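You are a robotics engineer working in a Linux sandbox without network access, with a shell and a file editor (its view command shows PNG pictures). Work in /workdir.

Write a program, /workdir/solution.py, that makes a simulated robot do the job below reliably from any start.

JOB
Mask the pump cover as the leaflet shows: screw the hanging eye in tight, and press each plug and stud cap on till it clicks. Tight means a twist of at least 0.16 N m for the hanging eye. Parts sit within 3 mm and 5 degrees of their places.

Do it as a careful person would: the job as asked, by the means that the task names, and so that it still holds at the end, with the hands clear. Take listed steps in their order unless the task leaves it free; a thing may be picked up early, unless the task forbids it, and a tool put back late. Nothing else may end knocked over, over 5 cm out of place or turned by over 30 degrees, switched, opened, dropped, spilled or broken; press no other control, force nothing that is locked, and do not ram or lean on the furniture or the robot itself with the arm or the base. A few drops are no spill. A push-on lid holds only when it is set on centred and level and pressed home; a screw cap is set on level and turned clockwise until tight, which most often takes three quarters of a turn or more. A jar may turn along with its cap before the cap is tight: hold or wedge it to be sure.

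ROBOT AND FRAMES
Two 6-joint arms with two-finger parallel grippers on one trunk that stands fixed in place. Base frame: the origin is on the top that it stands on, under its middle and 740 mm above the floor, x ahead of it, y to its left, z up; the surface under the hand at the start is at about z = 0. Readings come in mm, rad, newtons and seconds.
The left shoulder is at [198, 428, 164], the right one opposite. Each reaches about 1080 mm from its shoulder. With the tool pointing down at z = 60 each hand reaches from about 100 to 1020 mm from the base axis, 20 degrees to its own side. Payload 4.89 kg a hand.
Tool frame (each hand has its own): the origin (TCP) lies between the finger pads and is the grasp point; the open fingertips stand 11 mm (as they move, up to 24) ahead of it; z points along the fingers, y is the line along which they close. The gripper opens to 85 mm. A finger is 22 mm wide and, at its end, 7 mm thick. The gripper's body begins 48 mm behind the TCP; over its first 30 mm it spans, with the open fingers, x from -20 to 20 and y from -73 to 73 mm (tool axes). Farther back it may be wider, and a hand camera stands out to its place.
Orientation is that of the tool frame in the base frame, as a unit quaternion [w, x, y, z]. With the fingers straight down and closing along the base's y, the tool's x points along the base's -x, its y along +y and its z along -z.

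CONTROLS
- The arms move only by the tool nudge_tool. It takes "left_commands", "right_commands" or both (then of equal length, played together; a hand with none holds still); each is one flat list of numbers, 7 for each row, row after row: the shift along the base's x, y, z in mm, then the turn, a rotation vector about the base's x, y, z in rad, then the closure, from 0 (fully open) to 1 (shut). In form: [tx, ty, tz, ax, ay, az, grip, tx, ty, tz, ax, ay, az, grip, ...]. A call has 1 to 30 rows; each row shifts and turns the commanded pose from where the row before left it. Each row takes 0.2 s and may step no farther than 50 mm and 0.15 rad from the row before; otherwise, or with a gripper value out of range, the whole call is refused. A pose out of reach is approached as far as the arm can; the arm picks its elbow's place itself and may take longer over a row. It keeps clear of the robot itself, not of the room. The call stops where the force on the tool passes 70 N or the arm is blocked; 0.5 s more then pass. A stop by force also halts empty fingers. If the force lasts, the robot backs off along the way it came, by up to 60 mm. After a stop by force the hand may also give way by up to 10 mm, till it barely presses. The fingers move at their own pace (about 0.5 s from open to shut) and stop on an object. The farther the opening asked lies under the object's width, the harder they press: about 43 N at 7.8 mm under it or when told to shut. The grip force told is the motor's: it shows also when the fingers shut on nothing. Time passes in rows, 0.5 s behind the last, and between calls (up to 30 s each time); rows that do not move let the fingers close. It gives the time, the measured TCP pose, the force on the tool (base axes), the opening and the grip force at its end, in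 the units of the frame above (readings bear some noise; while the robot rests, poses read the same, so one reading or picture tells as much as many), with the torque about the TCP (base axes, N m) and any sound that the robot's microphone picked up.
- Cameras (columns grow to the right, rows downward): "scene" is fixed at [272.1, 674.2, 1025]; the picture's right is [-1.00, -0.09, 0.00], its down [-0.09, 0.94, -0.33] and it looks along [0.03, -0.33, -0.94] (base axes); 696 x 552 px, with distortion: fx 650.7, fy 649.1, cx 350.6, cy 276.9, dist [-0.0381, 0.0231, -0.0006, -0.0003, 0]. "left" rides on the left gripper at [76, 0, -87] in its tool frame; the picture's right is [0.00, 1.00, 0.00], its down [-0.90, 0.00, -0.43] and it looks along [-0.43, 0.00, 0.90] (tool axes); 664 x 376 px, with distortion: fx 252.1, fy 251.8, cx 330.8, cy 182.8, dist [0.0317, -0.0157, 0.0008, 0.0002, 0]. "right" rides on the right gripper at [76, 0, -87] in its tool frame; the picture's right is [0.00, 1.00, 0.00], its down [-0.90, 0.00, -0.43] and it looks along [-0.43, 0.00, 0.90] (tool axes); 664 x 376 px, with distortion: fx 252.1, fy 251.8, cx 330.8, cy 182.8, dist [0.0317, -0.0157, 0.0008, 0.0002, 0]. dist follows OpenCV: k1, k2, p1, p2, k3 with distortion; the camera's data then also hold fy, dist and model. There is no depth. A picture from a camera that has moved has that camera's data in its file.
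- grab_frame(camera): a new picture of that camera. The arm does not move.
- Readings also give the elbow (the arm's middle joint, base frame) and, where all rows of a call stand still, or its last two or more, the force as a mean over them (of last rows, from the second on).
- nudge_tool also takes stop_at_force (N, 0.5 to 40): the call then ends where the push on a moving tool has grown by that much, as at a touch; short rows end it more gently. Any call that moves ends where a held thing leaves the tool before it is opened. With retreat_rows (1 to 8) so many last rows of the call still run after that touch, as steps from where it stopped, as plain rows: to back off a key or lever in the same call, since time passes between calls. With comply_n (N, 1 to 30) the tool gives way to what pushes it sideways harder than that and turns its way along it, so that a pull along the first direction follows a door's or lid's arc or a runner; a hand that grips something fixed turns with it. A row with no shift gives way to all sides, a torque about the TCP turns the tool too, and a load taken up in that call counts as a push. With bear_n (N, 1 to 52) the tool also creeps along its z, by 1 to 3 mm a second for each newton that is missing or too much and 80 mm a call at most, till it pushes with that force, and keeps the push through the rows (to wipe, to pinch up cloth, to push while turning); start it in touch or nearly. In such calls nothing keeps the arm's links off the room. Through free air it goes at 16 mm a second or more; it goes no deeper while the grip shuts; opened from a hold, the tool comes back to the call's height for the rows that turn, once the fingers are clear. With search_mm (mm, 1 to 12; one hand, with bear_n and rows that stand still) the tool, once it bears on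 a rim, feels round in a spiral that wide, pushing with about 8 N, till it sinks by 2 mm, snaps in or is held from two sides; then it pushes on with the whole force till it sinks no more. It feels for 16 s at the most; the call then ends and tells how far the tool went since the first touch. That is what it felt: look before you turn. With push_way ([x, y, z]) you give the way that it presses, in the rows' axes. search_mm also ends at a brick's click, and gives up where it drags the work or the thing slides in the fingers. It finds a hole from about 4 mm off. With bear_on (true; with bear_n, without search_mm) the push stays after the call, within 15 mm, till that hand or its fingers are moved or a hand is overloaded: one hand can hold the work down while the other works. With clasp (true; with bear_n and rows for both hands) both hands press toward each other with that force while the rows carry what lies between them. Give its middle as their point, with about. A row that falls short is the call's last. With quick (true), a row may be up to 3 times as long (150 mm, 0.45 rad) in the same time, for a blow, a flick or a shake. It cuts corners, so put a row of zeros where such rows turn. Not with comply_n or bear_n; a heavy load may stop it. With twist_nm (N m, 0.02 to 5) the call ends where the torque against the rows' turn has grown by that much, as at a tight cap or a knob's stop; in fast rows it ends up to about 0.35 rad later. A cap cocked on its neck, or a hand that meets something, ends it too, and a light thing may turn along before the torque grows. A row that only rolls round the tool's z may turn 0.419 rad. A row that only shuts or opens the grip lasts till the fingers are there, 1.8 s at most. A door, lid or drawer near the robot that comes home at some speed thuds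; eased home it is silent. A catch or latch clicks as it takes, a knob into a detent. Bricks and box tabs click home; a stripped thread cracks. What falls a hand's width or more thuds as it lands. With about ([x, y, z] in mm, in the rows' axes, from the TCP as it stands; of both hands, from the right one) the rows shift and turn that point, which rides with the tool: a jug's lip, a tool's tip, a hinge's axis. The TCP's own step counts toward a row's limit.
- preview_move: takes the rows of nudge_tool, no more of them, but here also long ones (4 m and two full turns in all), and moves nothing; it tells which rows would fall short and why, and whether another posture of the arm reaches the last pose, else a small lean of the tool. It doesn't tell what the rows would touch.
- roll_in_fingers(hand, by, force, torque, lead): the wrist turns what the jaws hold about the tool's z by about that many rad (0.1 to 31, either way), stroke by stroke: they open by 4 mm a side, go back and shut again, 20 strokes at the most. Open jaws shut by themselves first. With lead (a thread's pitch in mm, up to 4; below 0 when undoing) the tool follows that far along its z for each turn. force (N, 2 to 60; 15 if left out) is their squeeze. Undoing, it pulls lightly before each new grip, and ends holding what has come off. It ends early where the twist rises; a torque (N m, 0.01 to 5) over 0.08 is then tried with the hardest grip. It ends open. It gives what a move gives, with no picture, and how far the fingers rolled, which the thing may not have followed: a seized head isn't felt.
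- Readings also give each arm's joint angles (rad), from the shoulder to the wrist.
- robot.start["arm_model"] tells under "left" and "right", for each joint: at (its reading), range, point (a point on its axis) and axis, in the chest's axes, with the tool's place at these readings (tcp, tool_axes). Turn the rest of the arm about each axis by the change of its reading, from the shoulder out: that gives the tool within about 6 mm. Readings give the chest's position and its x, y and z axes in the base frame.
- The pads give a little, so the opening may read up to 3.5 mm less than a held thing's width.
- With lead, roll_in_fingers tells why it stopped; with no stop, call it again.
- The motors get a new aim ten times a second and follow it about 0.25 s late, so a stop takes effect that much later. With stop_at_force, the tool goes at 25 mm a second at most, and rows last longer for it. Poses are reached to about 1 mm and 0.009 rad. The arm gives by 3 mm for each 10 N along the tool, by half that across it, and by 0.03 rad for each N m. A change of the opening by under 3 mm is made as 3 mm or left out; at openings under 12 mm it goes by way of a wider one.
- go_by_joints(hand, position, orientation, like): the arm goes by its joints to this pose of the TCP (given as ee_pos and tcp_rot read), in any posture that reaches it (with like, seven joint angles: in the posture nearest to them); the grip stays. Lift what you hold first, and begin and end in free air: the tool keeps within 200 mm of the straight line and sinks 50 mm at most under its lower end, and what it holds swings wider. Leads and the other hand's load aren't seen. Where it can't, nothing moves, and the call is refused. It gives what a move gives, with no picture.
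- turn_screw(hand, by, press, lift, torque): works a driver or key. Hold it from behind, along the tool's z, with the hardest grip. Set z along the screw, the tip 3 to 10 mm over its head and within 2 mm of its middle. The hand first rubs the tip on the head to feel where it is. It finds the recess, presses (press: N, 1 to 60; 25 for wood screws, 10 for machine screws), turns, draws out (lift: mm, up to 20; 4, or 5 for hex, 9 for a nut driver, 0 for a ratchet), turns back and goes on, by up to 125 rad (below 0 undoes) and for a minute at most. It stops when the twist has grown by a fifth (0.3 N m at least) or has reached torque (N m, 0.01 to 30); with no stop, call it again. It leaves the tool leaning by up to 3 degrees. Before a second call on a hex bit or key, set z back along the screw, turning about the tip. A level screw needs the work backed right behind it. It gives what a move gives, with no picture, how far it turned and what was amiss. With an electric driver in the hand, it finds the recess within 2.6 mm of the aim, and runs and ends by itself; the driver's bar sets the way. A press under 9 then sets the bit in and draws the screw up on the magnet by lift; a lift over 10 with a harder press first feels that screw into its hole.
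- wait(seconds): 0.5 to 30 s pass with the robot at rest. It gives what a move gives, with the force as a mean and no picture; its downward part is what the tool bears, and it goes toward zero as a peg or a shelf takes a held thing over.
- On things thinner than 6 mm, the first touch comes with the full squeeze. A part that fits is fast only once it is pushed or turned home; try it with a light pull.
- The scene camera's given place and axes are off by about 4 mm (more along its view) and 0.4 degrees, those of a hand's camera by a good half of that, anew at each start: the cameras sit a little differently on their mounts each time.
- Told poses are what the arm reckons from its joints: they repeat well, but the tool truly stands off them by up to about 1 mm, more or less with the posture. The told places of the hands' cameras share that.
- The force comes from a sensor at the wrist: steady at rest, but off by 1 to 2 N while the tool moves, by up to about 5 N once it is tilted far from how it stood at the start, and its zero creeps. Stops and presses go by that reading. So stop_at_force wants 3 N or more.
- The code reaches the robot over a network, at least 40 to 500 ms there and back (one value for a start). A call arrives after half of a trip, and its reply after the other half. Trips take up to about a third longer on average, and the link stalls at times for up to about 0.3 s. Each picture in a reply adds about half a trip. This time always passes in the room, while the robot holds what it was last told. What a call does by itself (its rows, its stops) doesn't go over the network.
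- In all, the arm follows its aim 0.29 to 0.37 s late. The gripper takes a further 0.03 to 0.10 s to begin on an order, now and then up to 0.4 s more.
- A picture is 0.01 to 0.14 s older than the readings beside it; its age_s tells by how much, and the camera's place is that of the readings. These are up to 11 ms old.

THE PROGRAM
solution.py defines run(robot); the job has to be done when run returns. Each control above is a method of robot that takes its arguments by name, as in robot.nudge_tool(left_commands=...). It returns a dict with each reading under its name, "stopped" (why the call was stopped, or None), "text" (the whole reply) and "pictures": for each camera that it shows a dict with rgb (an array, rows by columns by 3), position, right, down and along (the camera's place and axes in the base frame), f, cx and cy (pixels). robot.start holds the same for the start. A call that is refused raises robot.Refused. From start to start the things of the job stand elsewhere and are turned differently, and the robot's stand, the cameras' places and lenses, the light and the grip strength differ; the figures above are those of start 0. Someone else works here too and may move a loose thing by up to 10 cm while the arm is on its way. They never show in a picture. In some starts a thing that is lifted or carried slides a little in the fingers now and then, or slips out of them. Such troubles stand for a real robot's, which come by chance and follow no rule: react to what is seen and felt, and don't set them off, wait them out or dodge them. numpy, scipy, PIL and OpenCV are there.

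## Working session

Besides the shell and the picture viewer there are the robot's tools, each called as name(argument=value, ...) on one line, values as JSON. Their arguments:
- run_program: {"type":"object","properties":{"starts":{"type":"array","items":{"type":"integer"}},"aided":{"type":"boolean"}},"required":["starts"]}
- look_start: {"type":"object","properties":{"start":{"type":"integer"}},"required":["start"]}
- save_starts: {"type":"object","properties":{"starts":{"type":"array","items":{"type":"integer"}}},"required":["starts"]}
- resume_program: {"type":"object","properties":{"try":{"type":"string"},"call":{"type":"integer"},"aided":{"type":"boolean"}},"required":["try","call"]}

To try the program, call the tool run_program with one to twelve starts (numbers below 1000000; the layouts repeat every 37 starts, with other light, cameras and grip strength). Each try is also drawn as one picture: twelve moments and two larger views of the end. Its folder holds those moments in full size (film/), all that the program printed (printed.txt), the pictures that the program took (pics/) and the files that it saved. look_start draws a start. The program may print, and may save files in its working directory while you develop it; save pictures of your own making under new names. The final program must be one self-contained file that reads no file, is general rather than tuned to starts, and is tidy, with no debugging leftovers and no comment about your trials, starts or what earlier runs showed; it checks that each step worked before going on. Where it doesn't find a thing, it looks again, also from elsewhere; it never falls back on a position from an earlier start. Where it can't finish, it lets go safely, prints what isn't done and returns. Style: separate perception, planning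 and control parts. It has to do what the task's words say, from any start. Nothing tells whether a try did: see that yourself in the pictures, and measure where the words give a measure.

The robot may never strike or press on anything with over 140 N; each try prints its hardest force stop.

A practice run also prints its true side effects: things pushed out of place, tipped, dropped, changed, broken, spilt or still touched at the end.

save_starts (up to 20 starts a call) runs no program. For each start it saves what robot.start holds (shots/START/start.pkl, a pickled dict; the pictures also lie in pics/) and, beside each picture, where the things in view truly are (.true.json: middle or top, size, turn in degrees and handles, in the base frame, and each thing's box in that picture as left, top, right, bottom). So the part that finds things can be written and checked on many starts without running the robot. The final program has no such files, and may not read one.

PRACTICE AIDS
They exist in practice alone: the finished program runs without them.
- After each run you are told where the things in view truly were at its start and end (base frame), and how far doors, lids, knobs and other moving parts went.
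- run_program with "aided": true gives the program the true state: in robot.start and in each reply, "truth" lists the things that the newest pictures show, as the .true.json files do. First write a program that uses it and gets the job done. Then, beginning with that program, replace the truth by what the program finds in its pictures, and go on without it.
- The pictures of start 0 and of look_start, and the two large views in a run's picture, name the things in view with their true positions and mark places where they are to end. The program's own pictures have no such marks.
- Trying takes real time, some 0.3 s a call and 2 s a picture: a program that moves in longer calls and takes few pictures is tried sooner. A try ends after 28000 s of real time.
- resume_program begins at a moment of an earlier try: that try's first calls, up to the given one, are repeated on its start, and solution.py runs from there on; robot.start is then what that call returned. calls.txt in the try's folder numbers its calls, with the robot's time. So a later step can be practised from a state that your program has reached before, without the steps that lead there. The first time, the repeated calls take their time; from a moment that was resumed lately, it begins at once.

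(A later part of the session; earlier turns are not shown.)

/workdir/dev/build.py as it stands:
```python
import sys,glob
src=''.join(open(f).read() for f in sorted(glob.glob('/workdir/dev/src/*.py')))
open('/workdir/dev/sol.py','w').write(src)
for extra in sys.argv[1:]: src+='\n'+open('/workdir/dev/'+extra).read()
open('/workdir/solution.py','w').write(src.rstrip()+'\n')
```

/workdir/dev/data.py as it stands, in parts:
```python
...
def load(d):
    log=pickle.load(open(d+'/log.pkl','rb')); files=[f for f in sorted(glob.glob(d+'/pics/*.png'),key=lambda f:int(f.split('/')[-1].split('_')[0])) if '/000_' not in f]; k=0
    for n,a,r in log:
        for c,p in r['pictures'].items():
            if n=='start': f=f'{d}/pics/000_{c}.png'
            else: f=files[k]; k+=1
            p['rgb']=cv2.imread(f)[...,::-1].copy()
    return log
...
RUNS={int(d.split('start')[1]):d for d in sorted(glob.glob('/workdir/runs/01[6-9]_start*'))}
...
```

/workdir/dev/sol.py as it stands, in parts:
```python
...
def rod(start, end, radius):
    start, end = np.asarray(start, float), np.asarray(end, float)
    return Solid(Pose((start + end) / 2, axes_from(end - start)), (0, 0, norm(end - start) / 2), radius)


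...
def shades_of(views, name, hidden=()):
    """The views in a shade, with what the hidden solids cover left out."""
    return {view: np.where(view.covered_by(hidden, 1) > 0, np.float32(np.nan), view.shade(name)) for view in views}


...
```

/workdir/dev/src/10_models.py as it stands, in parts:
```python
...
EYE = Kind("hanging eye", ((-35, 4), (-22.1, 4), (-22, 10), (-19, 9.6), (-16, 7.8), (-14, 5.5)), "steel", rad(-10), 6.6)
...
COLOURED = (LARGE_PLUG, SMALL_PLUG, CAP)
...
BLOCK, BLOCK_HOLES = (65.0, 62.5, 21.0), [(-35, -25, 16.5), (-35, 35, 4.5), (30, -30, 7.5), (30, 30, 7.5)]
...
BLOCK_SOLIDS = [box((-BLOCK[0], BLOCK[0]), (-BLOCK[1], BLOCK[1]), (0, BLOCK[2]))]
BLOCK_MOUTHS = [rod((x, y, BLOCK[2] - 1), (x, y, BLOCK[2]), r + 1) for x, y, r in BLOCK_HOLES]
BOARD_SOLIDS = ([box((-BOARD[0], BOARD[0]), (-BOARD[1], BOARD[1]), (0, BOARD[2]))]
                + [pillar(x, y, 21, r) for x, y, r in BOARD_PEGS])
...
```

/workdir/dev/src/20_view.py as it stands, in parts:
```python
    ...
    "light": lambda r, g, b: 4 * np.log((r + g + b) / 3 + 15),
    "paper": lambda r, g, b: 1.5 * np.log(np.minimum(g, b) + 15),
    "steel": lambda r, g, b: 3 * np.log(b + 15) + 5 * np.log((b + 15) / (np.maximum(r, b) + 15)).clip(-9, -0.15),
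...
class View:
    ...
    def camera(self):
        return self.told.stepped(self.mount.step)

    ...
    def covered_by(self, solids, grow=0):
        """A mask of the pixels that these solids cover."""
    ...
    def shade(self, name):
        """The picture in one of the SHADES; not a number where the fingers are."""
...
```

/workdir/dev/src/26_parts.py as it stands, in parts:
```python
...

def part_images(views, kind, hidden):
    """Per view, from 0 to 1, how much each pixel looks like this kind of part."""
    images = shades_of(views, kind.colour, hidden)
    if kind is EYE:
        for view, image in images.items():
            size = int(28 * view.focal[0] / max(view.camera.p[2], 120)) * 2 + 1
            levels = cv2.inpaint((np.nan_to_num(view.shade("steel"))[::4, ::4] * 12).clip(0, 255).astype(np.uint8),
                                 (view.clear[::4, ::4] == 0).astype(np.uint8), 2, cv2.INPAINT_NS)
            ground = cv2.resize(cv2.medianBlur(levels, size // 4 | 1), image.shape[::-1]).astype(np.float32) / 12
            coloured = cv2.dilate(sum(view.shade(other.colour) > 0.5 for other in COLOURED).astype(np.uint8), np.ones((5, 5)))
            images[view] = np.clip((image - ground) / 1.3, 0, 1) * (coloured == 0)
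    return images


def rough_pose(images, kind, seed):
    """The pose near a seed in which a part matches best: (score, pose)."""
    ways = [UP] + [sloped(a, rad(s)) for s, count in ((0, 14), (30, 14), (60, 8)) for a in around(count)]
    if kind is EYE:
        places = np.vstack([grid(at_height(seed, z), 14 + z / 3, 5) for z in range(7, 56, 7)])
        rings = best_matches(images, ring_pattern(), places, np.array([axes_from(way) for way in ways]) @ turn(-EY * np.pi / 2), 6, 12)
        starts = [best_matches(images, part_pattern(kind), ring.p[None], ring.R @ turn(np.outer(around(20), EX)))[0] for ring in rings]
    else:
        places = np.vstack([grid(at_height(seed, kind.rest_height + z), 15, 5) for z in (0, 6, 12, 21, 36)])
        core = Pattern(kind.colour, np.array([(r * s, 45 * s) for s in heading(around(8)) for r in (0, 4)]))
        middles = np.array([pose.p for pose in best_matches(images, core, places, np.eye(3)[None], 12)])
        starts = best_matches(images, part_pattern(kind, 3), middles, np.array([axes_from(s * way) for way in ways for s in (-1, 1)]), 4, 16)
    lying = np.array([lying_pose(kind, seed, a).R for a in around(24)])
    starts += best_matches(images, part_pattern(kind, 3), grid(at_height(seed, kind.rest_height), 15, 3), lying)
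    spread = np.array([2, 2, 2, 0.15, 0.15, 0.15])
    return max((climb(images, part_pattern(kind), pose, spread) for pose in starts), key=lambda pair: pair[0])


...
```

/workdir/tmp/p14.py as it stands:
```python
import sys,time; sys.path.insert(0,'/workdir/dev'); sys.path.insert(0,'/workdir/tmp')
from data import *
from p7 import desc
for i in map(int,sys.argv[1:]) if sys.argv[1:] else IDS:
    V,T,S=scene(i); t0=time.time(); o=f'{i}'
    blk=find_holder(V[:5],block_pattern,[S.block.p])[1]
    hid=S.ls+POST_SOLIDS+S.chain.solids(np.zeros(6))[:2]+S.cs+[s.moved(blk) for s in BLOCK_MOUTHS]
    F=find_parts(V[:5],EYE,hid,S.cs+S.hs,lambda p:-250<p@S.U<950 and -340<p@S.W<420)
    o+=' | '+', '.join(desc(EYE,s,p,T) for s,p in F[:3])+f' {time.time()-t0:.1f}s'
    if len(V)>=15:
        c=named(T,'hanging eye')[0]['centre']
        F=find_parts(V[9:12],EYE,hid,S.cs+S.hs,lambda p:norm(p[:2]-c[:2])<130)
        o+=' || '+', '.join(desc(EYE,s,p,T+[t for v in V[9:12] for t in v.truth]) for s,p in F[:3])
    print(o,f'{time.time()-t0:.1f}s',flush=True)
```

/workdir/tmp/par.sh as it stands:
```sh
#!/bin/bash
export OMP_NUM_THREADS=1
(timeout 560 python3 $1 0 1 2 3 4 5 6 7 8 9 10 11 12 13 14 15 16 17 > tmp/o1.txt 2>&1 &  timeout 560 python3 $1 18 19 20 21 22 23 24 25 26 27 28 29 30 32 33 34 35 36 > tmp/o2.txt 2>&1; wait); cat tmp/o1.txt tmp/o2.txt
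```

View /workdir/tmp/a.png

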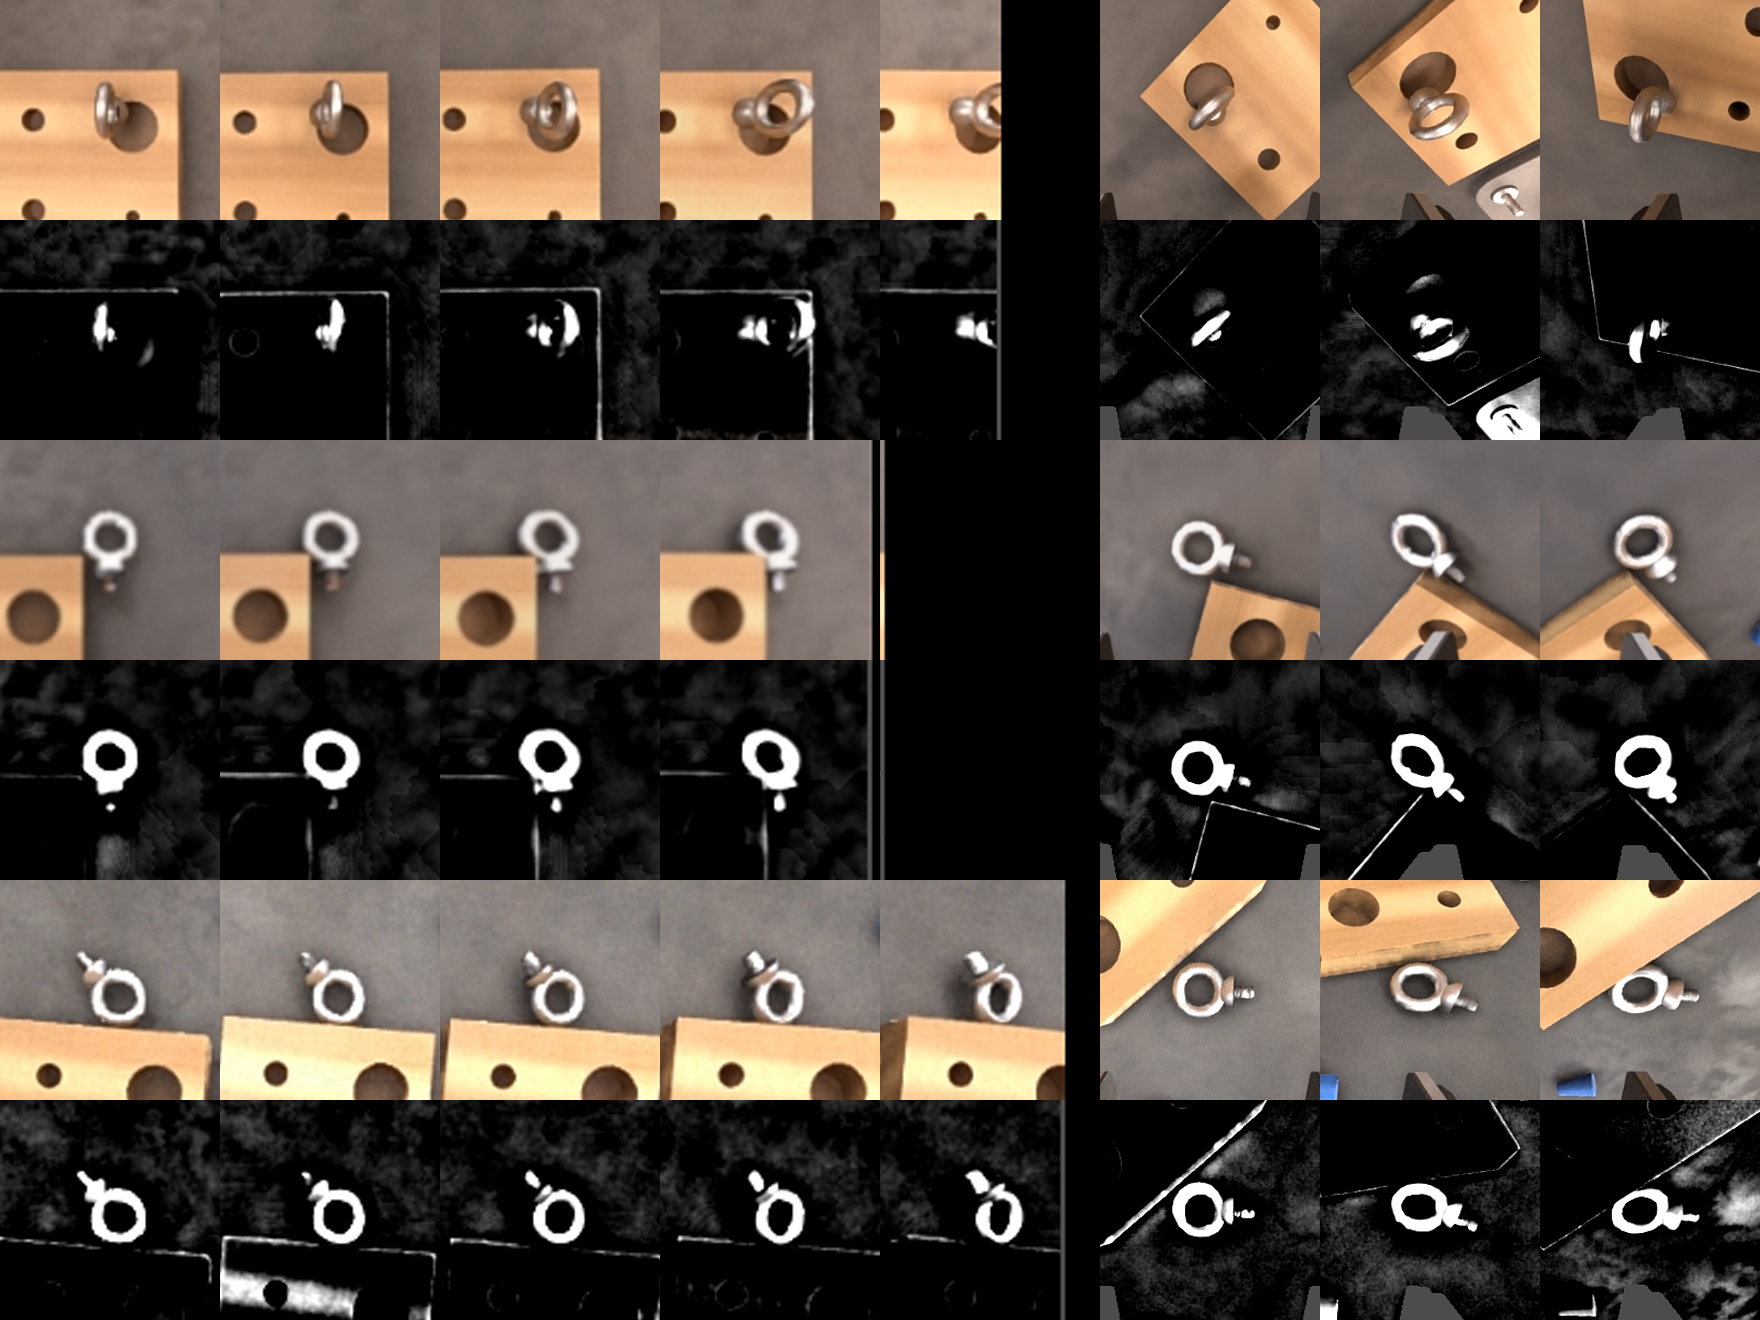

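```bash
cd /workdir && export OMP_NUM_THREADS=1 && python3 - <<'E'
p='dev/src/26_parts.py'; s=open(p).read()
a=s.index('def part_images'); b=s.index('def rough_pose(')
s=s[:a]+'''def steel_image(view, hidden):
    """From 0 to 1, how far each pixel is brighter than the bench about it without being wood or plastic."""
    light, yellow = view.shade("light"), view.shade("yellow")
    coloured = cv2.dilate(sum(view.shade(kind.colour) > 0.5 for kind in COLOURED).astype(np.uint8), np.ones((5, 5))) > 0
    searched = (view.clear > 0) & (view.covered_by(hidden, 1) == 0)
    if not searched.any():
        return np.full_like(light, np.nan)
    unlike_wood = np.clip((0.24 - yellow + np.quantile(yellow[searched], 0.3)) / 0.09, 0, 1)
    gaps = cv2.dilate((~searched | ~(unlike_wood > 0.5)).astype(np.uint8), np.ones((3, 3)))
    bench = cv2.inpaint((np.nan_to_num(light[::4, ::4]) * 10).astype(np.uint8), gaps[::4, ::4].copy(), 2, cv2.INPAINT_NS)
    bench = cv2.medianBlur(bench, int(14 * view.focal[0] / max(view.camera.p[2], 120)) | 1)
    excess = light - cv2.resize(bench, light.shape[::-1]).astype(np.float32) / 10
    return np.where(searched, np.clip(excess / 1.3, 0, 1) * unlike_wood * ~coloured, np.nan).astype(np.float32)


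def part_images(views, kind, hidden):
    return {view: steel_image(view, hidden) for view in views} if kind is EYE else shades_of(views, kind.colour, hidden)


'''+s[b:]
open(p,'w').write(s)
p='dev/src/20_view.py'; s=open(p).read()
s=s.replace('''    "paper":''','''    "yellow": lambda r, g, b: np.log((g + 5) / (b + 5)),
    "paper":''')
open(p,'w').write(s)
p='dev/src/10_models.py'; s=open(p).read()
s=s.replace("BLOCK_MOUTHS = [rod((x, y, BLOCK[2] - 1), (x, y, BLOCK[2]), r + 1) for x, y, r in BLOCK_HOLES]\n","")
open(p,'w').write(s)
E
sed -i '/blk=find/d; s/+\[s.moved(blk) for s in BLOCK_MOUTHS\]//' tmp/p14.py
python3 dev/build.py; tmp/par.sh tmp/p14.py
```

```text
0 | 0.52/0.65s 1.1 a3, 0.27/0.23? 213.5 t-71 a72 2.2s || 0.56/0.56s 0.6 2.8s
1 | 0.53/0.48? 3.5 t4 a6, 0.25/0.32? 538.6 t62 a-63 1.8s || 0.56/0.46s 0.4 2.1s
2 | 0.49/0.66s 0.3 a3, 0.43/0.15? 335.3 t40 a41 4.8s || 0.52/0.50s 0.1 5.1s
3 | 0.56/0.57s 0.5 a3, 0.25/0.23? 558.1 t-15 a56 3.1s || 0.56/0.50s 0.3 3.4s
4 | 0.33/0.62? 1.9 a8, 0.27/0.39? 200.9 t68 a-25 1.8s || 0.48/0.46? 1.4 a5 2.2s
5 | 0.54/0.71s 0.6 a-2, 0.26/0.22? 650.9 t20 a-89 3.0s || 0.58/0.57s 0.2 3.3s
6 | 0.55/0.58? 1.2 t8, 0.26/0.31? 408.3 t-6 a-54 1.8s || 0.59/0.39s 0.4 2.1s
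7 | 0.51/0.57s 1.7, 0.27/0.29? 662.6 t6 a67, 0.26/0.20? 184.8 t65 a26 3.4s || 0.53/0.47s 0.6 a2 3.7s
8 | 0.54/0.58? 1.1 t-9 a-2, 0.27/0.35? 451.7 t16 a37 1.6s || 0.55/0.45s 0.7 2.0s
9 | 0.57/0.46? 1.7, 0.29/0.40? 217.1 t-42 a-17, 0.27/0.32? 678.4 t-82 a70 3.4s || 0.52/0.41s 1.3 3.6s
10 | 0.57/0.48? 2.5 t10, 0.26/0.30? 200.1 t43 a-81 1.9s || 0.58/0.47s 0.1 2.5s
11 | 0.54/0.48? 3.2 t9, 0.28/0.26? 565.8 t-30 a4, 0.27/0.23? 530.7 t20 a6 2.7s || 0.59/0.47s 1.4, 0.46/0.21? 117.8 a-54 3.1s
12 | 0.26/0.45? 103.0 t42 a2, 0.26/0.29? 503.9 t128 a-37, 0.26/0.35? 10.9 t146 a87 3.6s || 0.31/0.30? 8.9 t155 a-81 4.3s
13 | 0.52/0.69s 0.4, 0.25/0.23? 428.1 t-58 a-26 3.9s || 0.57/0.64s 0.6 4.3s
14 | 0.54/0.47? 4.6 t6 a-3, 0.27/0.43? 352.5 t47 1.7s || 0.56/0.43s 1.7 a-2 1.9s
15 | 0.55/0.61? 1.6 t-5, 0.27/0.21? 578.0 t33 a-26 2.8s || 0.55/0.48s 0.8 3.1s
16 | 0.55/0.58s 0.9, 0.27/0.26? 597.8 t-56 a75, 0.26/0.33? 677.1 t-79 a41 3.4s || 0.58/0.53s 0.4 3.7s
17 | 0.56/0.50s 1.2 a-2, 0.29/0.23? 254.7 t-69 a-50, 0.26/0.20? 227.3 t43 a-31 2.6s || 0.57/0.50s 1.4 4.0s
18 | 0.50/0.66s 0.9, 0.26/0.24? 439.5 t-81 a-42 3.0s || 0.55/0.59s 0.9 3.7s
19 | 0.50/0.63? 0.8 t-5 a-2, 0.28/0.28? 524.8 t-50 a77 3.2s || 0.54/0.54s 1.1 3.5s
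20 | 0.53/0.55s 1.5, 0.27/0.44? 428.9 t36 a71 2.3s || 0.55/0.43s 1.2 a2 2.6s
21 | 0.54/0.54s 0.5, 0.29/0.26? 512.5 t25 a42 1.9s || 0.56/0.47s 0.7 2.1s
22 | 0.30/0.55? 4.6 t-16 a26, 0.27/0.26? 414.5 t-56 a33 1.9s || 0.52/0.57? 0.8 a20 2.2s
23 | 0.54/0.58s 3.1, 0.27/0.30? 316.5 t40 a20, 0.27/0.24? 406.1 t27 a49 2.8s 2.8s
24 | 0.50/0.59? 2.0 a-4, 0.38/0.26? 630.1 t34 a-59, 0.30/0.24? 685.7 t53 a73 2.1s || 0.55/0.52s 1.1 2.4s
25 | 0.54/0.44s 0.2 a2, 0.28/0.44? 625.9 t-30 a-70, 0.25/0.34? 694.7 t-80 a-67 2.2s || 0.57/0.44s 0.9 2.7s
26 | 0.56/0.49? 2.2 t-5 a-2, 0.28/0.28? 359.2 t48 a-73, 0.25/0.25? 373.2 t46 a88 2.0s || 0.57/0.35s 0.2 a3 2.5s
27 | 0.51/0.73s 0.7, 0.25/0.37? 420.9 t-24 a53 1.8s || 0.56/0.58s 0.6 2.3s
28 | 0.56/0.61? 0.7, 0.27/0.33? 556.3 t-37 a63, 0.27/0.50? 601.9 a59 1.9s || 0.56/0.53s 0.7 a-2 2.2s
29 | 0.53/0.46? 2.9 t8, 0.27/0.20? 392.5 t-54 a-66, 0.25/0.11? 572.3 t15 a-82 3.0s || 0.55/0.42s 0.9 3.5s
30 | 0.55/0.66s 0.7, 0.27/0.29? 638.9 t-76 a31 1.6s || 0.56/0.51s 1.2 a-2 1.8s
32 | 0.57/0.57s 1.5 a-4 2.3s || 0.57/0.52s 0.8 2.7s
33 | 0.55/0.61s 1.0 a-2, 0.33/0.14? 546.5 t-56 a-41 1.4s || 0.57/0.55s 0.7 1.7s
34 | 0.58/0.55? 1.1 t6, 0.27/0.33? 413.8 t-77 a55 2.4s || 0.58/0.51s 0.5, 0.28/0.33? 131.0 t24 a-31, 0.27/0.18? 96.6 t-83 a-12 3.2s
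35 | 0.55/0.61s 1.3, 0.28/0.20? 344.0 t57 a23, 0.26/0.43? 361.4 t-49 a-18 3.2s || 0.56/0.61s 0.8 3.5s
36 | 0.58/0.59s 0.9 a-2, 0.29/0.22? 446.6 t-45 a-84, 0.26/0.25? 511.0 t44 a63 1.9s || 0.59/0.48s 0.7 2.3s
```

```bash
cd /workdir
ls runs | head -30; ls runs/011*; cat runs/011*/printed.txt | cut -c1-230 | head -60; cat runs/011*/calls.txt | cut -c1-260 | tail -30
```

```text
002_start1
004_start12
005_start12
006_start1
007_start1
008_start1
009_start13
010_start13
011_start13
012_start1
013_start1
014_start0
014_start4
015_start0
015_start4
016_start22
016_start4
017_start0
017_start1
017_start10
017_start11
017_start12
017_start2
017_start3
017_start5
017_start6
017_start7
017_start8
017_start9
018_start13
calls.txt
film
film.png
pics
printed.txt
solution.py
start [297.7 224.   66.1] F [ 2.9 -2.6  7.4] M [0.45, -0.02, -0.41] w 35.9 ['stops so far: 1']
rel [297.6 224.   66. ] F [ 3.5 -2.3  3. ] M [0.46, -0.03, -0.37] w 51.5 ['stops so far: 1']
at [283.1 212.   69.7] F [-0.2  0.2 -0.1] M [-0.02, -0.03, 0.0] w 48.9 ['stops so far: 1']
[ 0.295 -0.283  0.     2.58   2.295  1.569 -0.492]
grip [283.  211.9  69.7] F [ 0.  -0.2  0.1] M [0.0, -0.02, 0.0] w 8.1 ['stops so far: 1']
turn [285.6 210.1  69. ] F [ 8.3  2.5 -0.1] M [-0.13, 0.12, 0.04] w 8.1 ['left hand out of reach, approached as far as the arm can: row 11 (row 11: joint 6 at its end (1 is at the shoulder); short by 1.0 mm and 0.262 rad)', 'stops
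    -3.068 79.5
    [([284.0, 211.0, 49.0], 167.0, 0)]
grip [283.1 210.9  68.6] F [ 1.2  5.1 -0.3] M [0.12, -0.01, 0.0] w 8.1 ['stops so far: 1']
turn [285.  209.8  68.1] F [4.1 5.  1.1] M [-0.19, -0.11, 0.02] w 8.1 ['stops so far: 1']
    -3.06 89.3
    [([284.0, 210.0, 49.0], -13.0, 0)]
grip [282.9 210.6  67.2] F [1.6 5.5 0.2] M [0.11, 0.0, 0.01] w 8.1 ['stops so far: 1']
turn [285.  209.9  66.3] F [ 5.8  3.2 -0.4] M [0.01, -0.03, 0.03] w 8.1 ['stops so far: 1']
    -3.061 98.7
    [([284.0, 210.0, 48.0], 167.0, 0)]
grip [283.1 210.7  66.3] F [0.5 4.2 0.5] M [0.11, -0.05, 0.02] w 8.1 ['stops so far: 1']
turn [284.8 210.   65.6] F [5.5 5.  2.4] M [-0.08, 0.06, 0.02] w 8.1 ['stops so far: 1']
    -3.06 108.3
    [([284.0, 210.0, 48.0], -13.0, 0)]
grip [283.4 210.5  64.8] F [ 1.1  5.6 -0.2] M [0.08, -0.03, 0.02] w 8.1 ['stops so far: 1']
turn [284.3 210.2  64.3] F [3.9 1.  0. ] M [-0.04, -0.04, 0.03] w 8.1 ['stops so far: 1']
    -3.063 117.6
    [([284.0, 210.0, 47.0], 167.0, 0)]
grip [283.1 209.9  64.5] F [-0.1  4.6  2.1] M [0.12, 0.04, 0.03] w 8.1 ['stops so far: 1']
turn [283.7 209.7  63.6] F [3.4 1.3 1.3] M [0.01, -0.02, 0.02] w 8.1 ['stops so far: 1']
    -3.06 126.5
    [([283.0, 210.0, 46.0], -13.0, 0)]
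grip [282.8 209.8  63.6] F [-0.5  3.3  3. ] M [0.11, 0.0, -0.02] w 8.1 ['stops so far: 1']
turn [283.2 209.8  63. ] F [-2.3  0.4  6. ] M [0.0, 0.01, 0.04] w 8.1 ['stops so far: 1']
    -3.065 137.3
    [([283.0, 210.0, 46.0], 167.0, 0)]
grip [283.3 209.7  62.7] F [-1.1  0.6  5. ] M [0.13, -0.03, -0.01] w 8.1 ['stops so far: 1']
turn [281.6 209.8  62.6] F [-4.9  3.   6.6] M [0.03, 0.01, 0.03] w 8.1 ['stops so far: 1']
    -3.065 147.7
    [([282.0, 210.0, 45.0], -13.0, 0)]
STOP stopped in row 1 (left hand): the force on the tool passed its limit at 70 N (the readings are from after the stop); the commanded pose is now the measured one
grip [282.6 209.2  62.1] F [-1.5 -0.4  0.3] M [0.13, -0.06, 0.0] w 8.1 ['stops so far: 2, the hardest at 70 N', 'stopped in row 1 (left hand): the force on the tool passed its limit at 70 N (the readings are from after the stop); 
turn [282.5 208.8  62. ] F [-0.4  0.   0.2] M [0.12, -0.04, -0.16] w 8.1 ['stops so far: 2, the hardest at 70 N', 'stopped in row 3 (left hand): the torque grew by the amount asked; the commanded pose is now the measured one']
    -0.201 154.6
    [([281.0, 210.0, 45.0], -28.0, 0)]
  t [0.05, -0.06, 0.15] [-0.3 -0.5 -0.2] 8.1 -0.195 []
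  t [0.07, -0.07, 0.15] [-0.6 -0.7 -0.3] 8.1 -0.218 []
  t [0.04, -0.05, 0.18] [-0.5 -0.5  0. ] 8.1 -0.239 []
  t [0.01, -0.03, 0.18] [-0.3 -0.3 -0.2] 8.1 -0.251 []
  t [0.01, 0.0, 0.2] [-0.1 -0.3 -0.3] 8.1 -0.274 []
  t [0.05, -0.05, 0.2] [-0.5 -0.6 -0.1] 8.1 -0.293 []
  t [-0.01, -0.02, 0.22] [-0.3 -0.2 -0.3] 8.1 -0.312 []
  t [-0.03, -0.03, 0.23] [-0.3 -0.1  0.2] 8.1 -0.332 []
  t [-0.01, 0.01, 0.25] [-0.1 -0.3 -0.1] 8.1 -0.351 []
  t [0.04, -0.04, 0.27] [-0.4 -0.6  0. ] 8.1 -0.37 []
  t [0.02, -0.05, 0.27] [-0.5 -0.4 -0.5] 8.1 -0.394 []
  t [-0.07, -0.06, 0.29] [-0.6  0.1 -0.4] 8.1 -0.412 []
  t [0.05, -0.07, 0.29] [-0.7 -0.7 -0.4] 8.1 -0.429 []
  t [0.0, -0.03, 0.29] [-0.5 -0.3 -0.2] 8.1 -0.454 []
  t [0.02, -0.03, 0.28] [-0.5 -0.5 -0.3] 8.1 -0.471 []
  t [0.05, -0.04, 0.29] [-0.5 -0.8  0.2] 8.1 -0.489 []
  t [0.0, -0.03, 0.28] [-0.4 -0.5  0. ] 8.1 -0.508 []
  t [-0.01, -0.07, 0.69] [-0.7 -0.9 -0.2] 8.3 -0.524 []
    [([281.0, 210.0, 45.0], -46.0, 0)]
71 141.3 s grab_frame
72 143.1 s nudge_tool
73 147.7 s nudge_tool
74 151.4 s nudge_tool
75 151.7 s grab_frame
76 153.2 s nudge_tool
77 154.6 s nudge_tool
78 155.0 s grab_frame
79 156.8 s nudge_tool
80 158.4 s nudge_tool
81 160.0 s nudge_tool
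82 161.6 s nudge_tool
83 163.2 s nudge_tool
84 164.9 s nudge_tool
85 166.5 s nudge_tool
86 168.1 s nudge_tool
87 169.7 s nudge_tool
88 171.3 s nudge_tool
89 172.9 s nudge_tool
90 174.6 s nudge_tool
91 176.2 s nudge_tool
92 177.8 s nudge_tool
93 179.4 s nudge_tool
94 181.0 s nudge_tool
95 182.6 s nudge_tool
96 184.2 s nudge_tool
97 184.6 s grab_frame
98 185.2 s grab_frame
99 187.2 s nudge_tool
100 187.5 s grab_frame
```

```bash
cd /workdir && tail -45 runs/011_start13/solution.py; python3 - <<'E'
import sys; sys.path.insert(0,'/workdir/dev')
from data import *
log=load(RUNS[9])
for n,a,r in log[1:4]:
    print(n,[k for k in r]); print(r['text'][-700:])
E
cat dev/x_preview.py | head -30; grep -h -i heard runs/*/printed.txt | cut -c1-400 | head -5
```

```text
import sys; sys.path.insert(0,'/workdir/dev')
from exp import *
def run(robot):
    x=X(robot); L=x.L; show=x.show; truth=x.truth
    L.grip=1; show('start'); L.line(L.p+[0,0,.3]); L.setgrip(1-52/85.3); show('rel')
    L.line(L.p-L.R[:,2]*40+[0,0,30])
    T=np.array([284.02,211.17,0]); R=down(rad(135))
    op=1-50/85.3; L.grip=op
    L.joint(T+[0,0,140],R)
    L.line(T+[0,0,58-12+24.5]); show('at'); print(L.q)
    for k in range(14):
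        L.setgrip(1); show('grip')
        L.last=robot.nudge_tool(left_commands=[0,0,-.625/12,0,0,-np.pi/12,1]*12,twist_nm=.1); show('turn'); print('   ',L.q[6],L.last['time'])
        if L.last['stopped']: break
        L.last=robot.nudge_tool(left_commands=[0,0,0,0,0,0,op]+[0,0,0,0,0,np.pi/8,op]*8); truth('hanging eye')
    truth('hanging eye')
    for k in range(25):
        L.last=robot.nudge_tool(left_commands=[0,0,0,0,0,-.02,1]+[0,0,0,0,0,0,1]*2); print('  t',L.last['left_moment'],L.F,L.w,L.q[6],[l for l in L.last['text'].split('\n') if 'heard' in l])
        if abs(L.last['left_moment'][2])>.45: break
    truth('hanging eye');truth('pump cover')
    L.last=robot.nudge_tool(left_commands=[0,0,0,0,0,0,op]+[0,0,30,0,0,0,op]*2); truth('hanging eye')
nudge_tool ['stopped', 'text', 'time', 'left_ee_pos', 'left_tcp_rot', 'left_ft_force', 'left_moment', 'left_gripper_width', 'left_grip_force', 'left_joint angles', 'left_elbow', 'right_ee_pos', 'right_tcp_rot', 'right_ft_force', 'right_moment', 'right_gripper_width', 'right_grip_force', 'right_joint angles', 'right_elbow', "right joints allow a turn about the tool's z of", 'chest position', 'chest axes', 'truth', 'pictures']
eft_tcp_rot: [0.0, 0.0, 1.0, 0.0]
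left_ft_force: [-0.3, -0.2, -0.3]
left_moment: [0.03, -0.04, -0.01]
left_gripper_width: 85.2
left_grip_force: 0.1
left_joint angles: [-1.314, -0.236, 0.0, 1.766, 1.532, 1.571, -1.312]
left_elbow: [42.0, 322.0, 577.0]
right_ee_pos: [473.8, 25.4, 400.4]
right_tcp_rot: [0.0, 0.0, 1.0, 0.0]
right_ft_force: [0.4, 0.3, -0.7]
right_moment: [-0.05, 0.07, -0.01]
right_gripper_width: 85.2
right_grip_force: 0.1
right_joint angles: [0.6, 0.253, 0.0, 1.147, 1.4, 1.571, 0.6]
right_elbow: [143.9, -353.8, 574.8]
right joints allow a turn about the tool's z of: [2.443, -3.665]
chest position: [-0.0, -0.0, 163.9]
chest axes: [[1.0, 0.0, 0.0], [0.0, 1.0, 0.0], [0.0, 0.0, 1.0]]
nudge_tool ['stopped', 'text', 'time', 'left_ee_pos', 'left_tcp_rot', 'left_ft_force', 'left_moment', 'left_gripper_width', 'left_grip_force', 'left_joint angles', 'left_elbow', 'right_ee_pos', 'right_tcp_rot', 'right_ft_force', 'right_moment', 'right_gripper_width', 'right_grip_force', 'right_joint angles', 'right_elbow', "right joints allow a turn about the tool's z of", 'chest position', 'chest axes', 'truth', 'pictures']
_rot: [0.0, 0.0, 1.0, 0.0]
left_ft_force: [0.0, -0.4, -0.2]
left_moment: [0.06, 0.0, -0.02]
left_gripper_width: 85.2
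left_grip_force: 0.1
left_joint angles: [-1.314, -0.236, 0.0, 1.766, 1.532, 1.571, -1.314]
left_elbow: [42.0, 322.0, 577.0]
right_ee_pos: [75.8, -215.2, 637.5]
right_tcp_rot: [0.001, -0.094, 0.996, 0.0]
right_ft_force: [0.7, -0.4, -0.3]
right_moment: [0.07, 0.1, -0.02]
right_gripper_width: 85.2
right_grip_force: 0.1
right_joint angles: [0.784, -0.4, 0.0, 0.998, 0.6, 1.571, 0.595]
right_elbow: [-61.9, -532.1, 556.0]
right joints allow a turn about the tool's z of: [2.443, -3.665]
chest position: [-0.0, -0.0, 163.9]
chest axes: [[1.0, 0.0, 0.0], [0.0, 1.0, 0.0], [0.0, 0.0, 1.0]]
nudge_tool ['stopped', 'text', 'time', 'left_ee_pos', 'left_tcp_rot', 'left_ft_force', 'left_moment', 'left_gripper_width', 'left_grip_force', 'left_joint angles', 'left_elbow', 'right_ee_pos', 'right_tcp_rot', 'right_ft_force', 'right_moment', 'right_gripper_width', 'right_grip_force', 'right_joint angles', 'right_elbow', "left joints allow a turn about the tool's z of", 'chest position', 'chest axes', 'truth', 'pictures']
.374, 0.901, 0.086]
left_ft_force: [-0.7, 1.1, -1.0]
left_moment: [-0.13, -0.04, 0.02]
left_gripper_width: 85.2
left_grip_force: 0.1
left_joint angles: [-0.145, 0.093, 0.0, 1.616, 1.433, 1.925, -0.881]
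left_elbow: [100.0, 419.0, 587.1]
right_ee_pos: [75.9, -215.1, 637.5]
right_tcp_rot: [0.001, -0.094, 0.996, 0.0]
right_ft_force: [0.4, -0.4, 0.3]
right_moment: [0.06, 0.06, -0.04]
right_gripper_width: 85.2
right_grip_force: 0.0
right_joint angles: [0.784, -0.4, 0.0, 0.998, 0.6, 1.571, 0.595]
right_elbow: [-61.9, -532.1, 556.0]
left joints allow a turn about the tool's z of: [2.094, -3.84]
chest position: [-0.0, -0.0, 163.9]
chest axes: [[1.0, -0.0001, 0.0], [0.0001, 1.0, 0.0], [0.0, 0.0, 1.0]]
def run(robot):
    link=Link(robot); L=Arm(link,'left'); R=Arm(link,'right')
    q=R.joints; sp=Space(R.chain,[BENCH],85)
    R.move(R.pose.shifted(UP*(400-R.pose.p[2])))
    R.follow([R.joints,np.array([q[0],-.55,1.45,.9,np.pi/2,q[5]])]); print(R.joints,R.pose.p)
    L.follow([L.joints,L.chain.joints(Pose(np.array([330,230,250.]),pointing_down(rad(135))))])
    rng=np.random.default_rng(1); sp=Space(L.chain,[BENCH],30); sp2=Space(L.chain,[BENCH]+POST_SOLIDS,30)
    L.set_opening(30); n=0
    while n<110:
        post=n>=70
        c=(heading(rng.uniform(-1,2))*rng.uniform(40,160) if post else np.array([60,420,0])+heading(rng.uniform(-1.8,.3))*rng.uniform(100,260))+UP*rng.uniform(30,100)
        P=Pose(c,pointing_down(rng.uniform(0,7),rng.uniform(-.9,.9))); q=L.chain.joints(P)
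        if q is None or not L.chain.allowed(q)[0]: continue
        pl,ax,li=L.chain.frames(q); lr=sp.link_room(pl,ax,li)[0]; hr=sp2.hand_room(pl,ax)[0]
        if post and not (-25<hr<15 and lr>10): continue
        if not post and not (-35<lr<20 and hr>0): continue
        try: W=sp.route(L.joints,L.chain.joints(P.shifted(UP*0)),5)
        except Failure: W=[L.joints,q]
        poses=[L.chain.pose(a+t*(b-a)) for a,b in zip(W,W[1:]) for t in np.linspace(0,1,9)]
        rows=[float(x) for a,b in zip(poses,poses[1:]) for x in (*(b.p-a.p),*turn_vector(b.R@a.R.T),.65)]
        r=robot.preview_move(left_commands=rows); n+=1
        print('post' if post else 'self',round(hr if post else lr),len(poses)-1,r['text'][:230].replace('\n',' | '), list(r.keys()) if n==1 else '')
  press [288.9 240.7  80.9] cmd [288.758 241.707  72.5  ] F [-6.7 -2.3 23.8] w 0.0 26.8 ['heard: snap']
  press [317.2 287.5  67.8] F [-8.   0.  27.5] M [0.15, 0.16, 0.01] w 0.0 ['heard: snap']
  in [341.4 198.   83.1] F [-5.8  2.8 15.5] M [-0.03, 0.09, 0.01] w 37.4 ['heard: snap']
```

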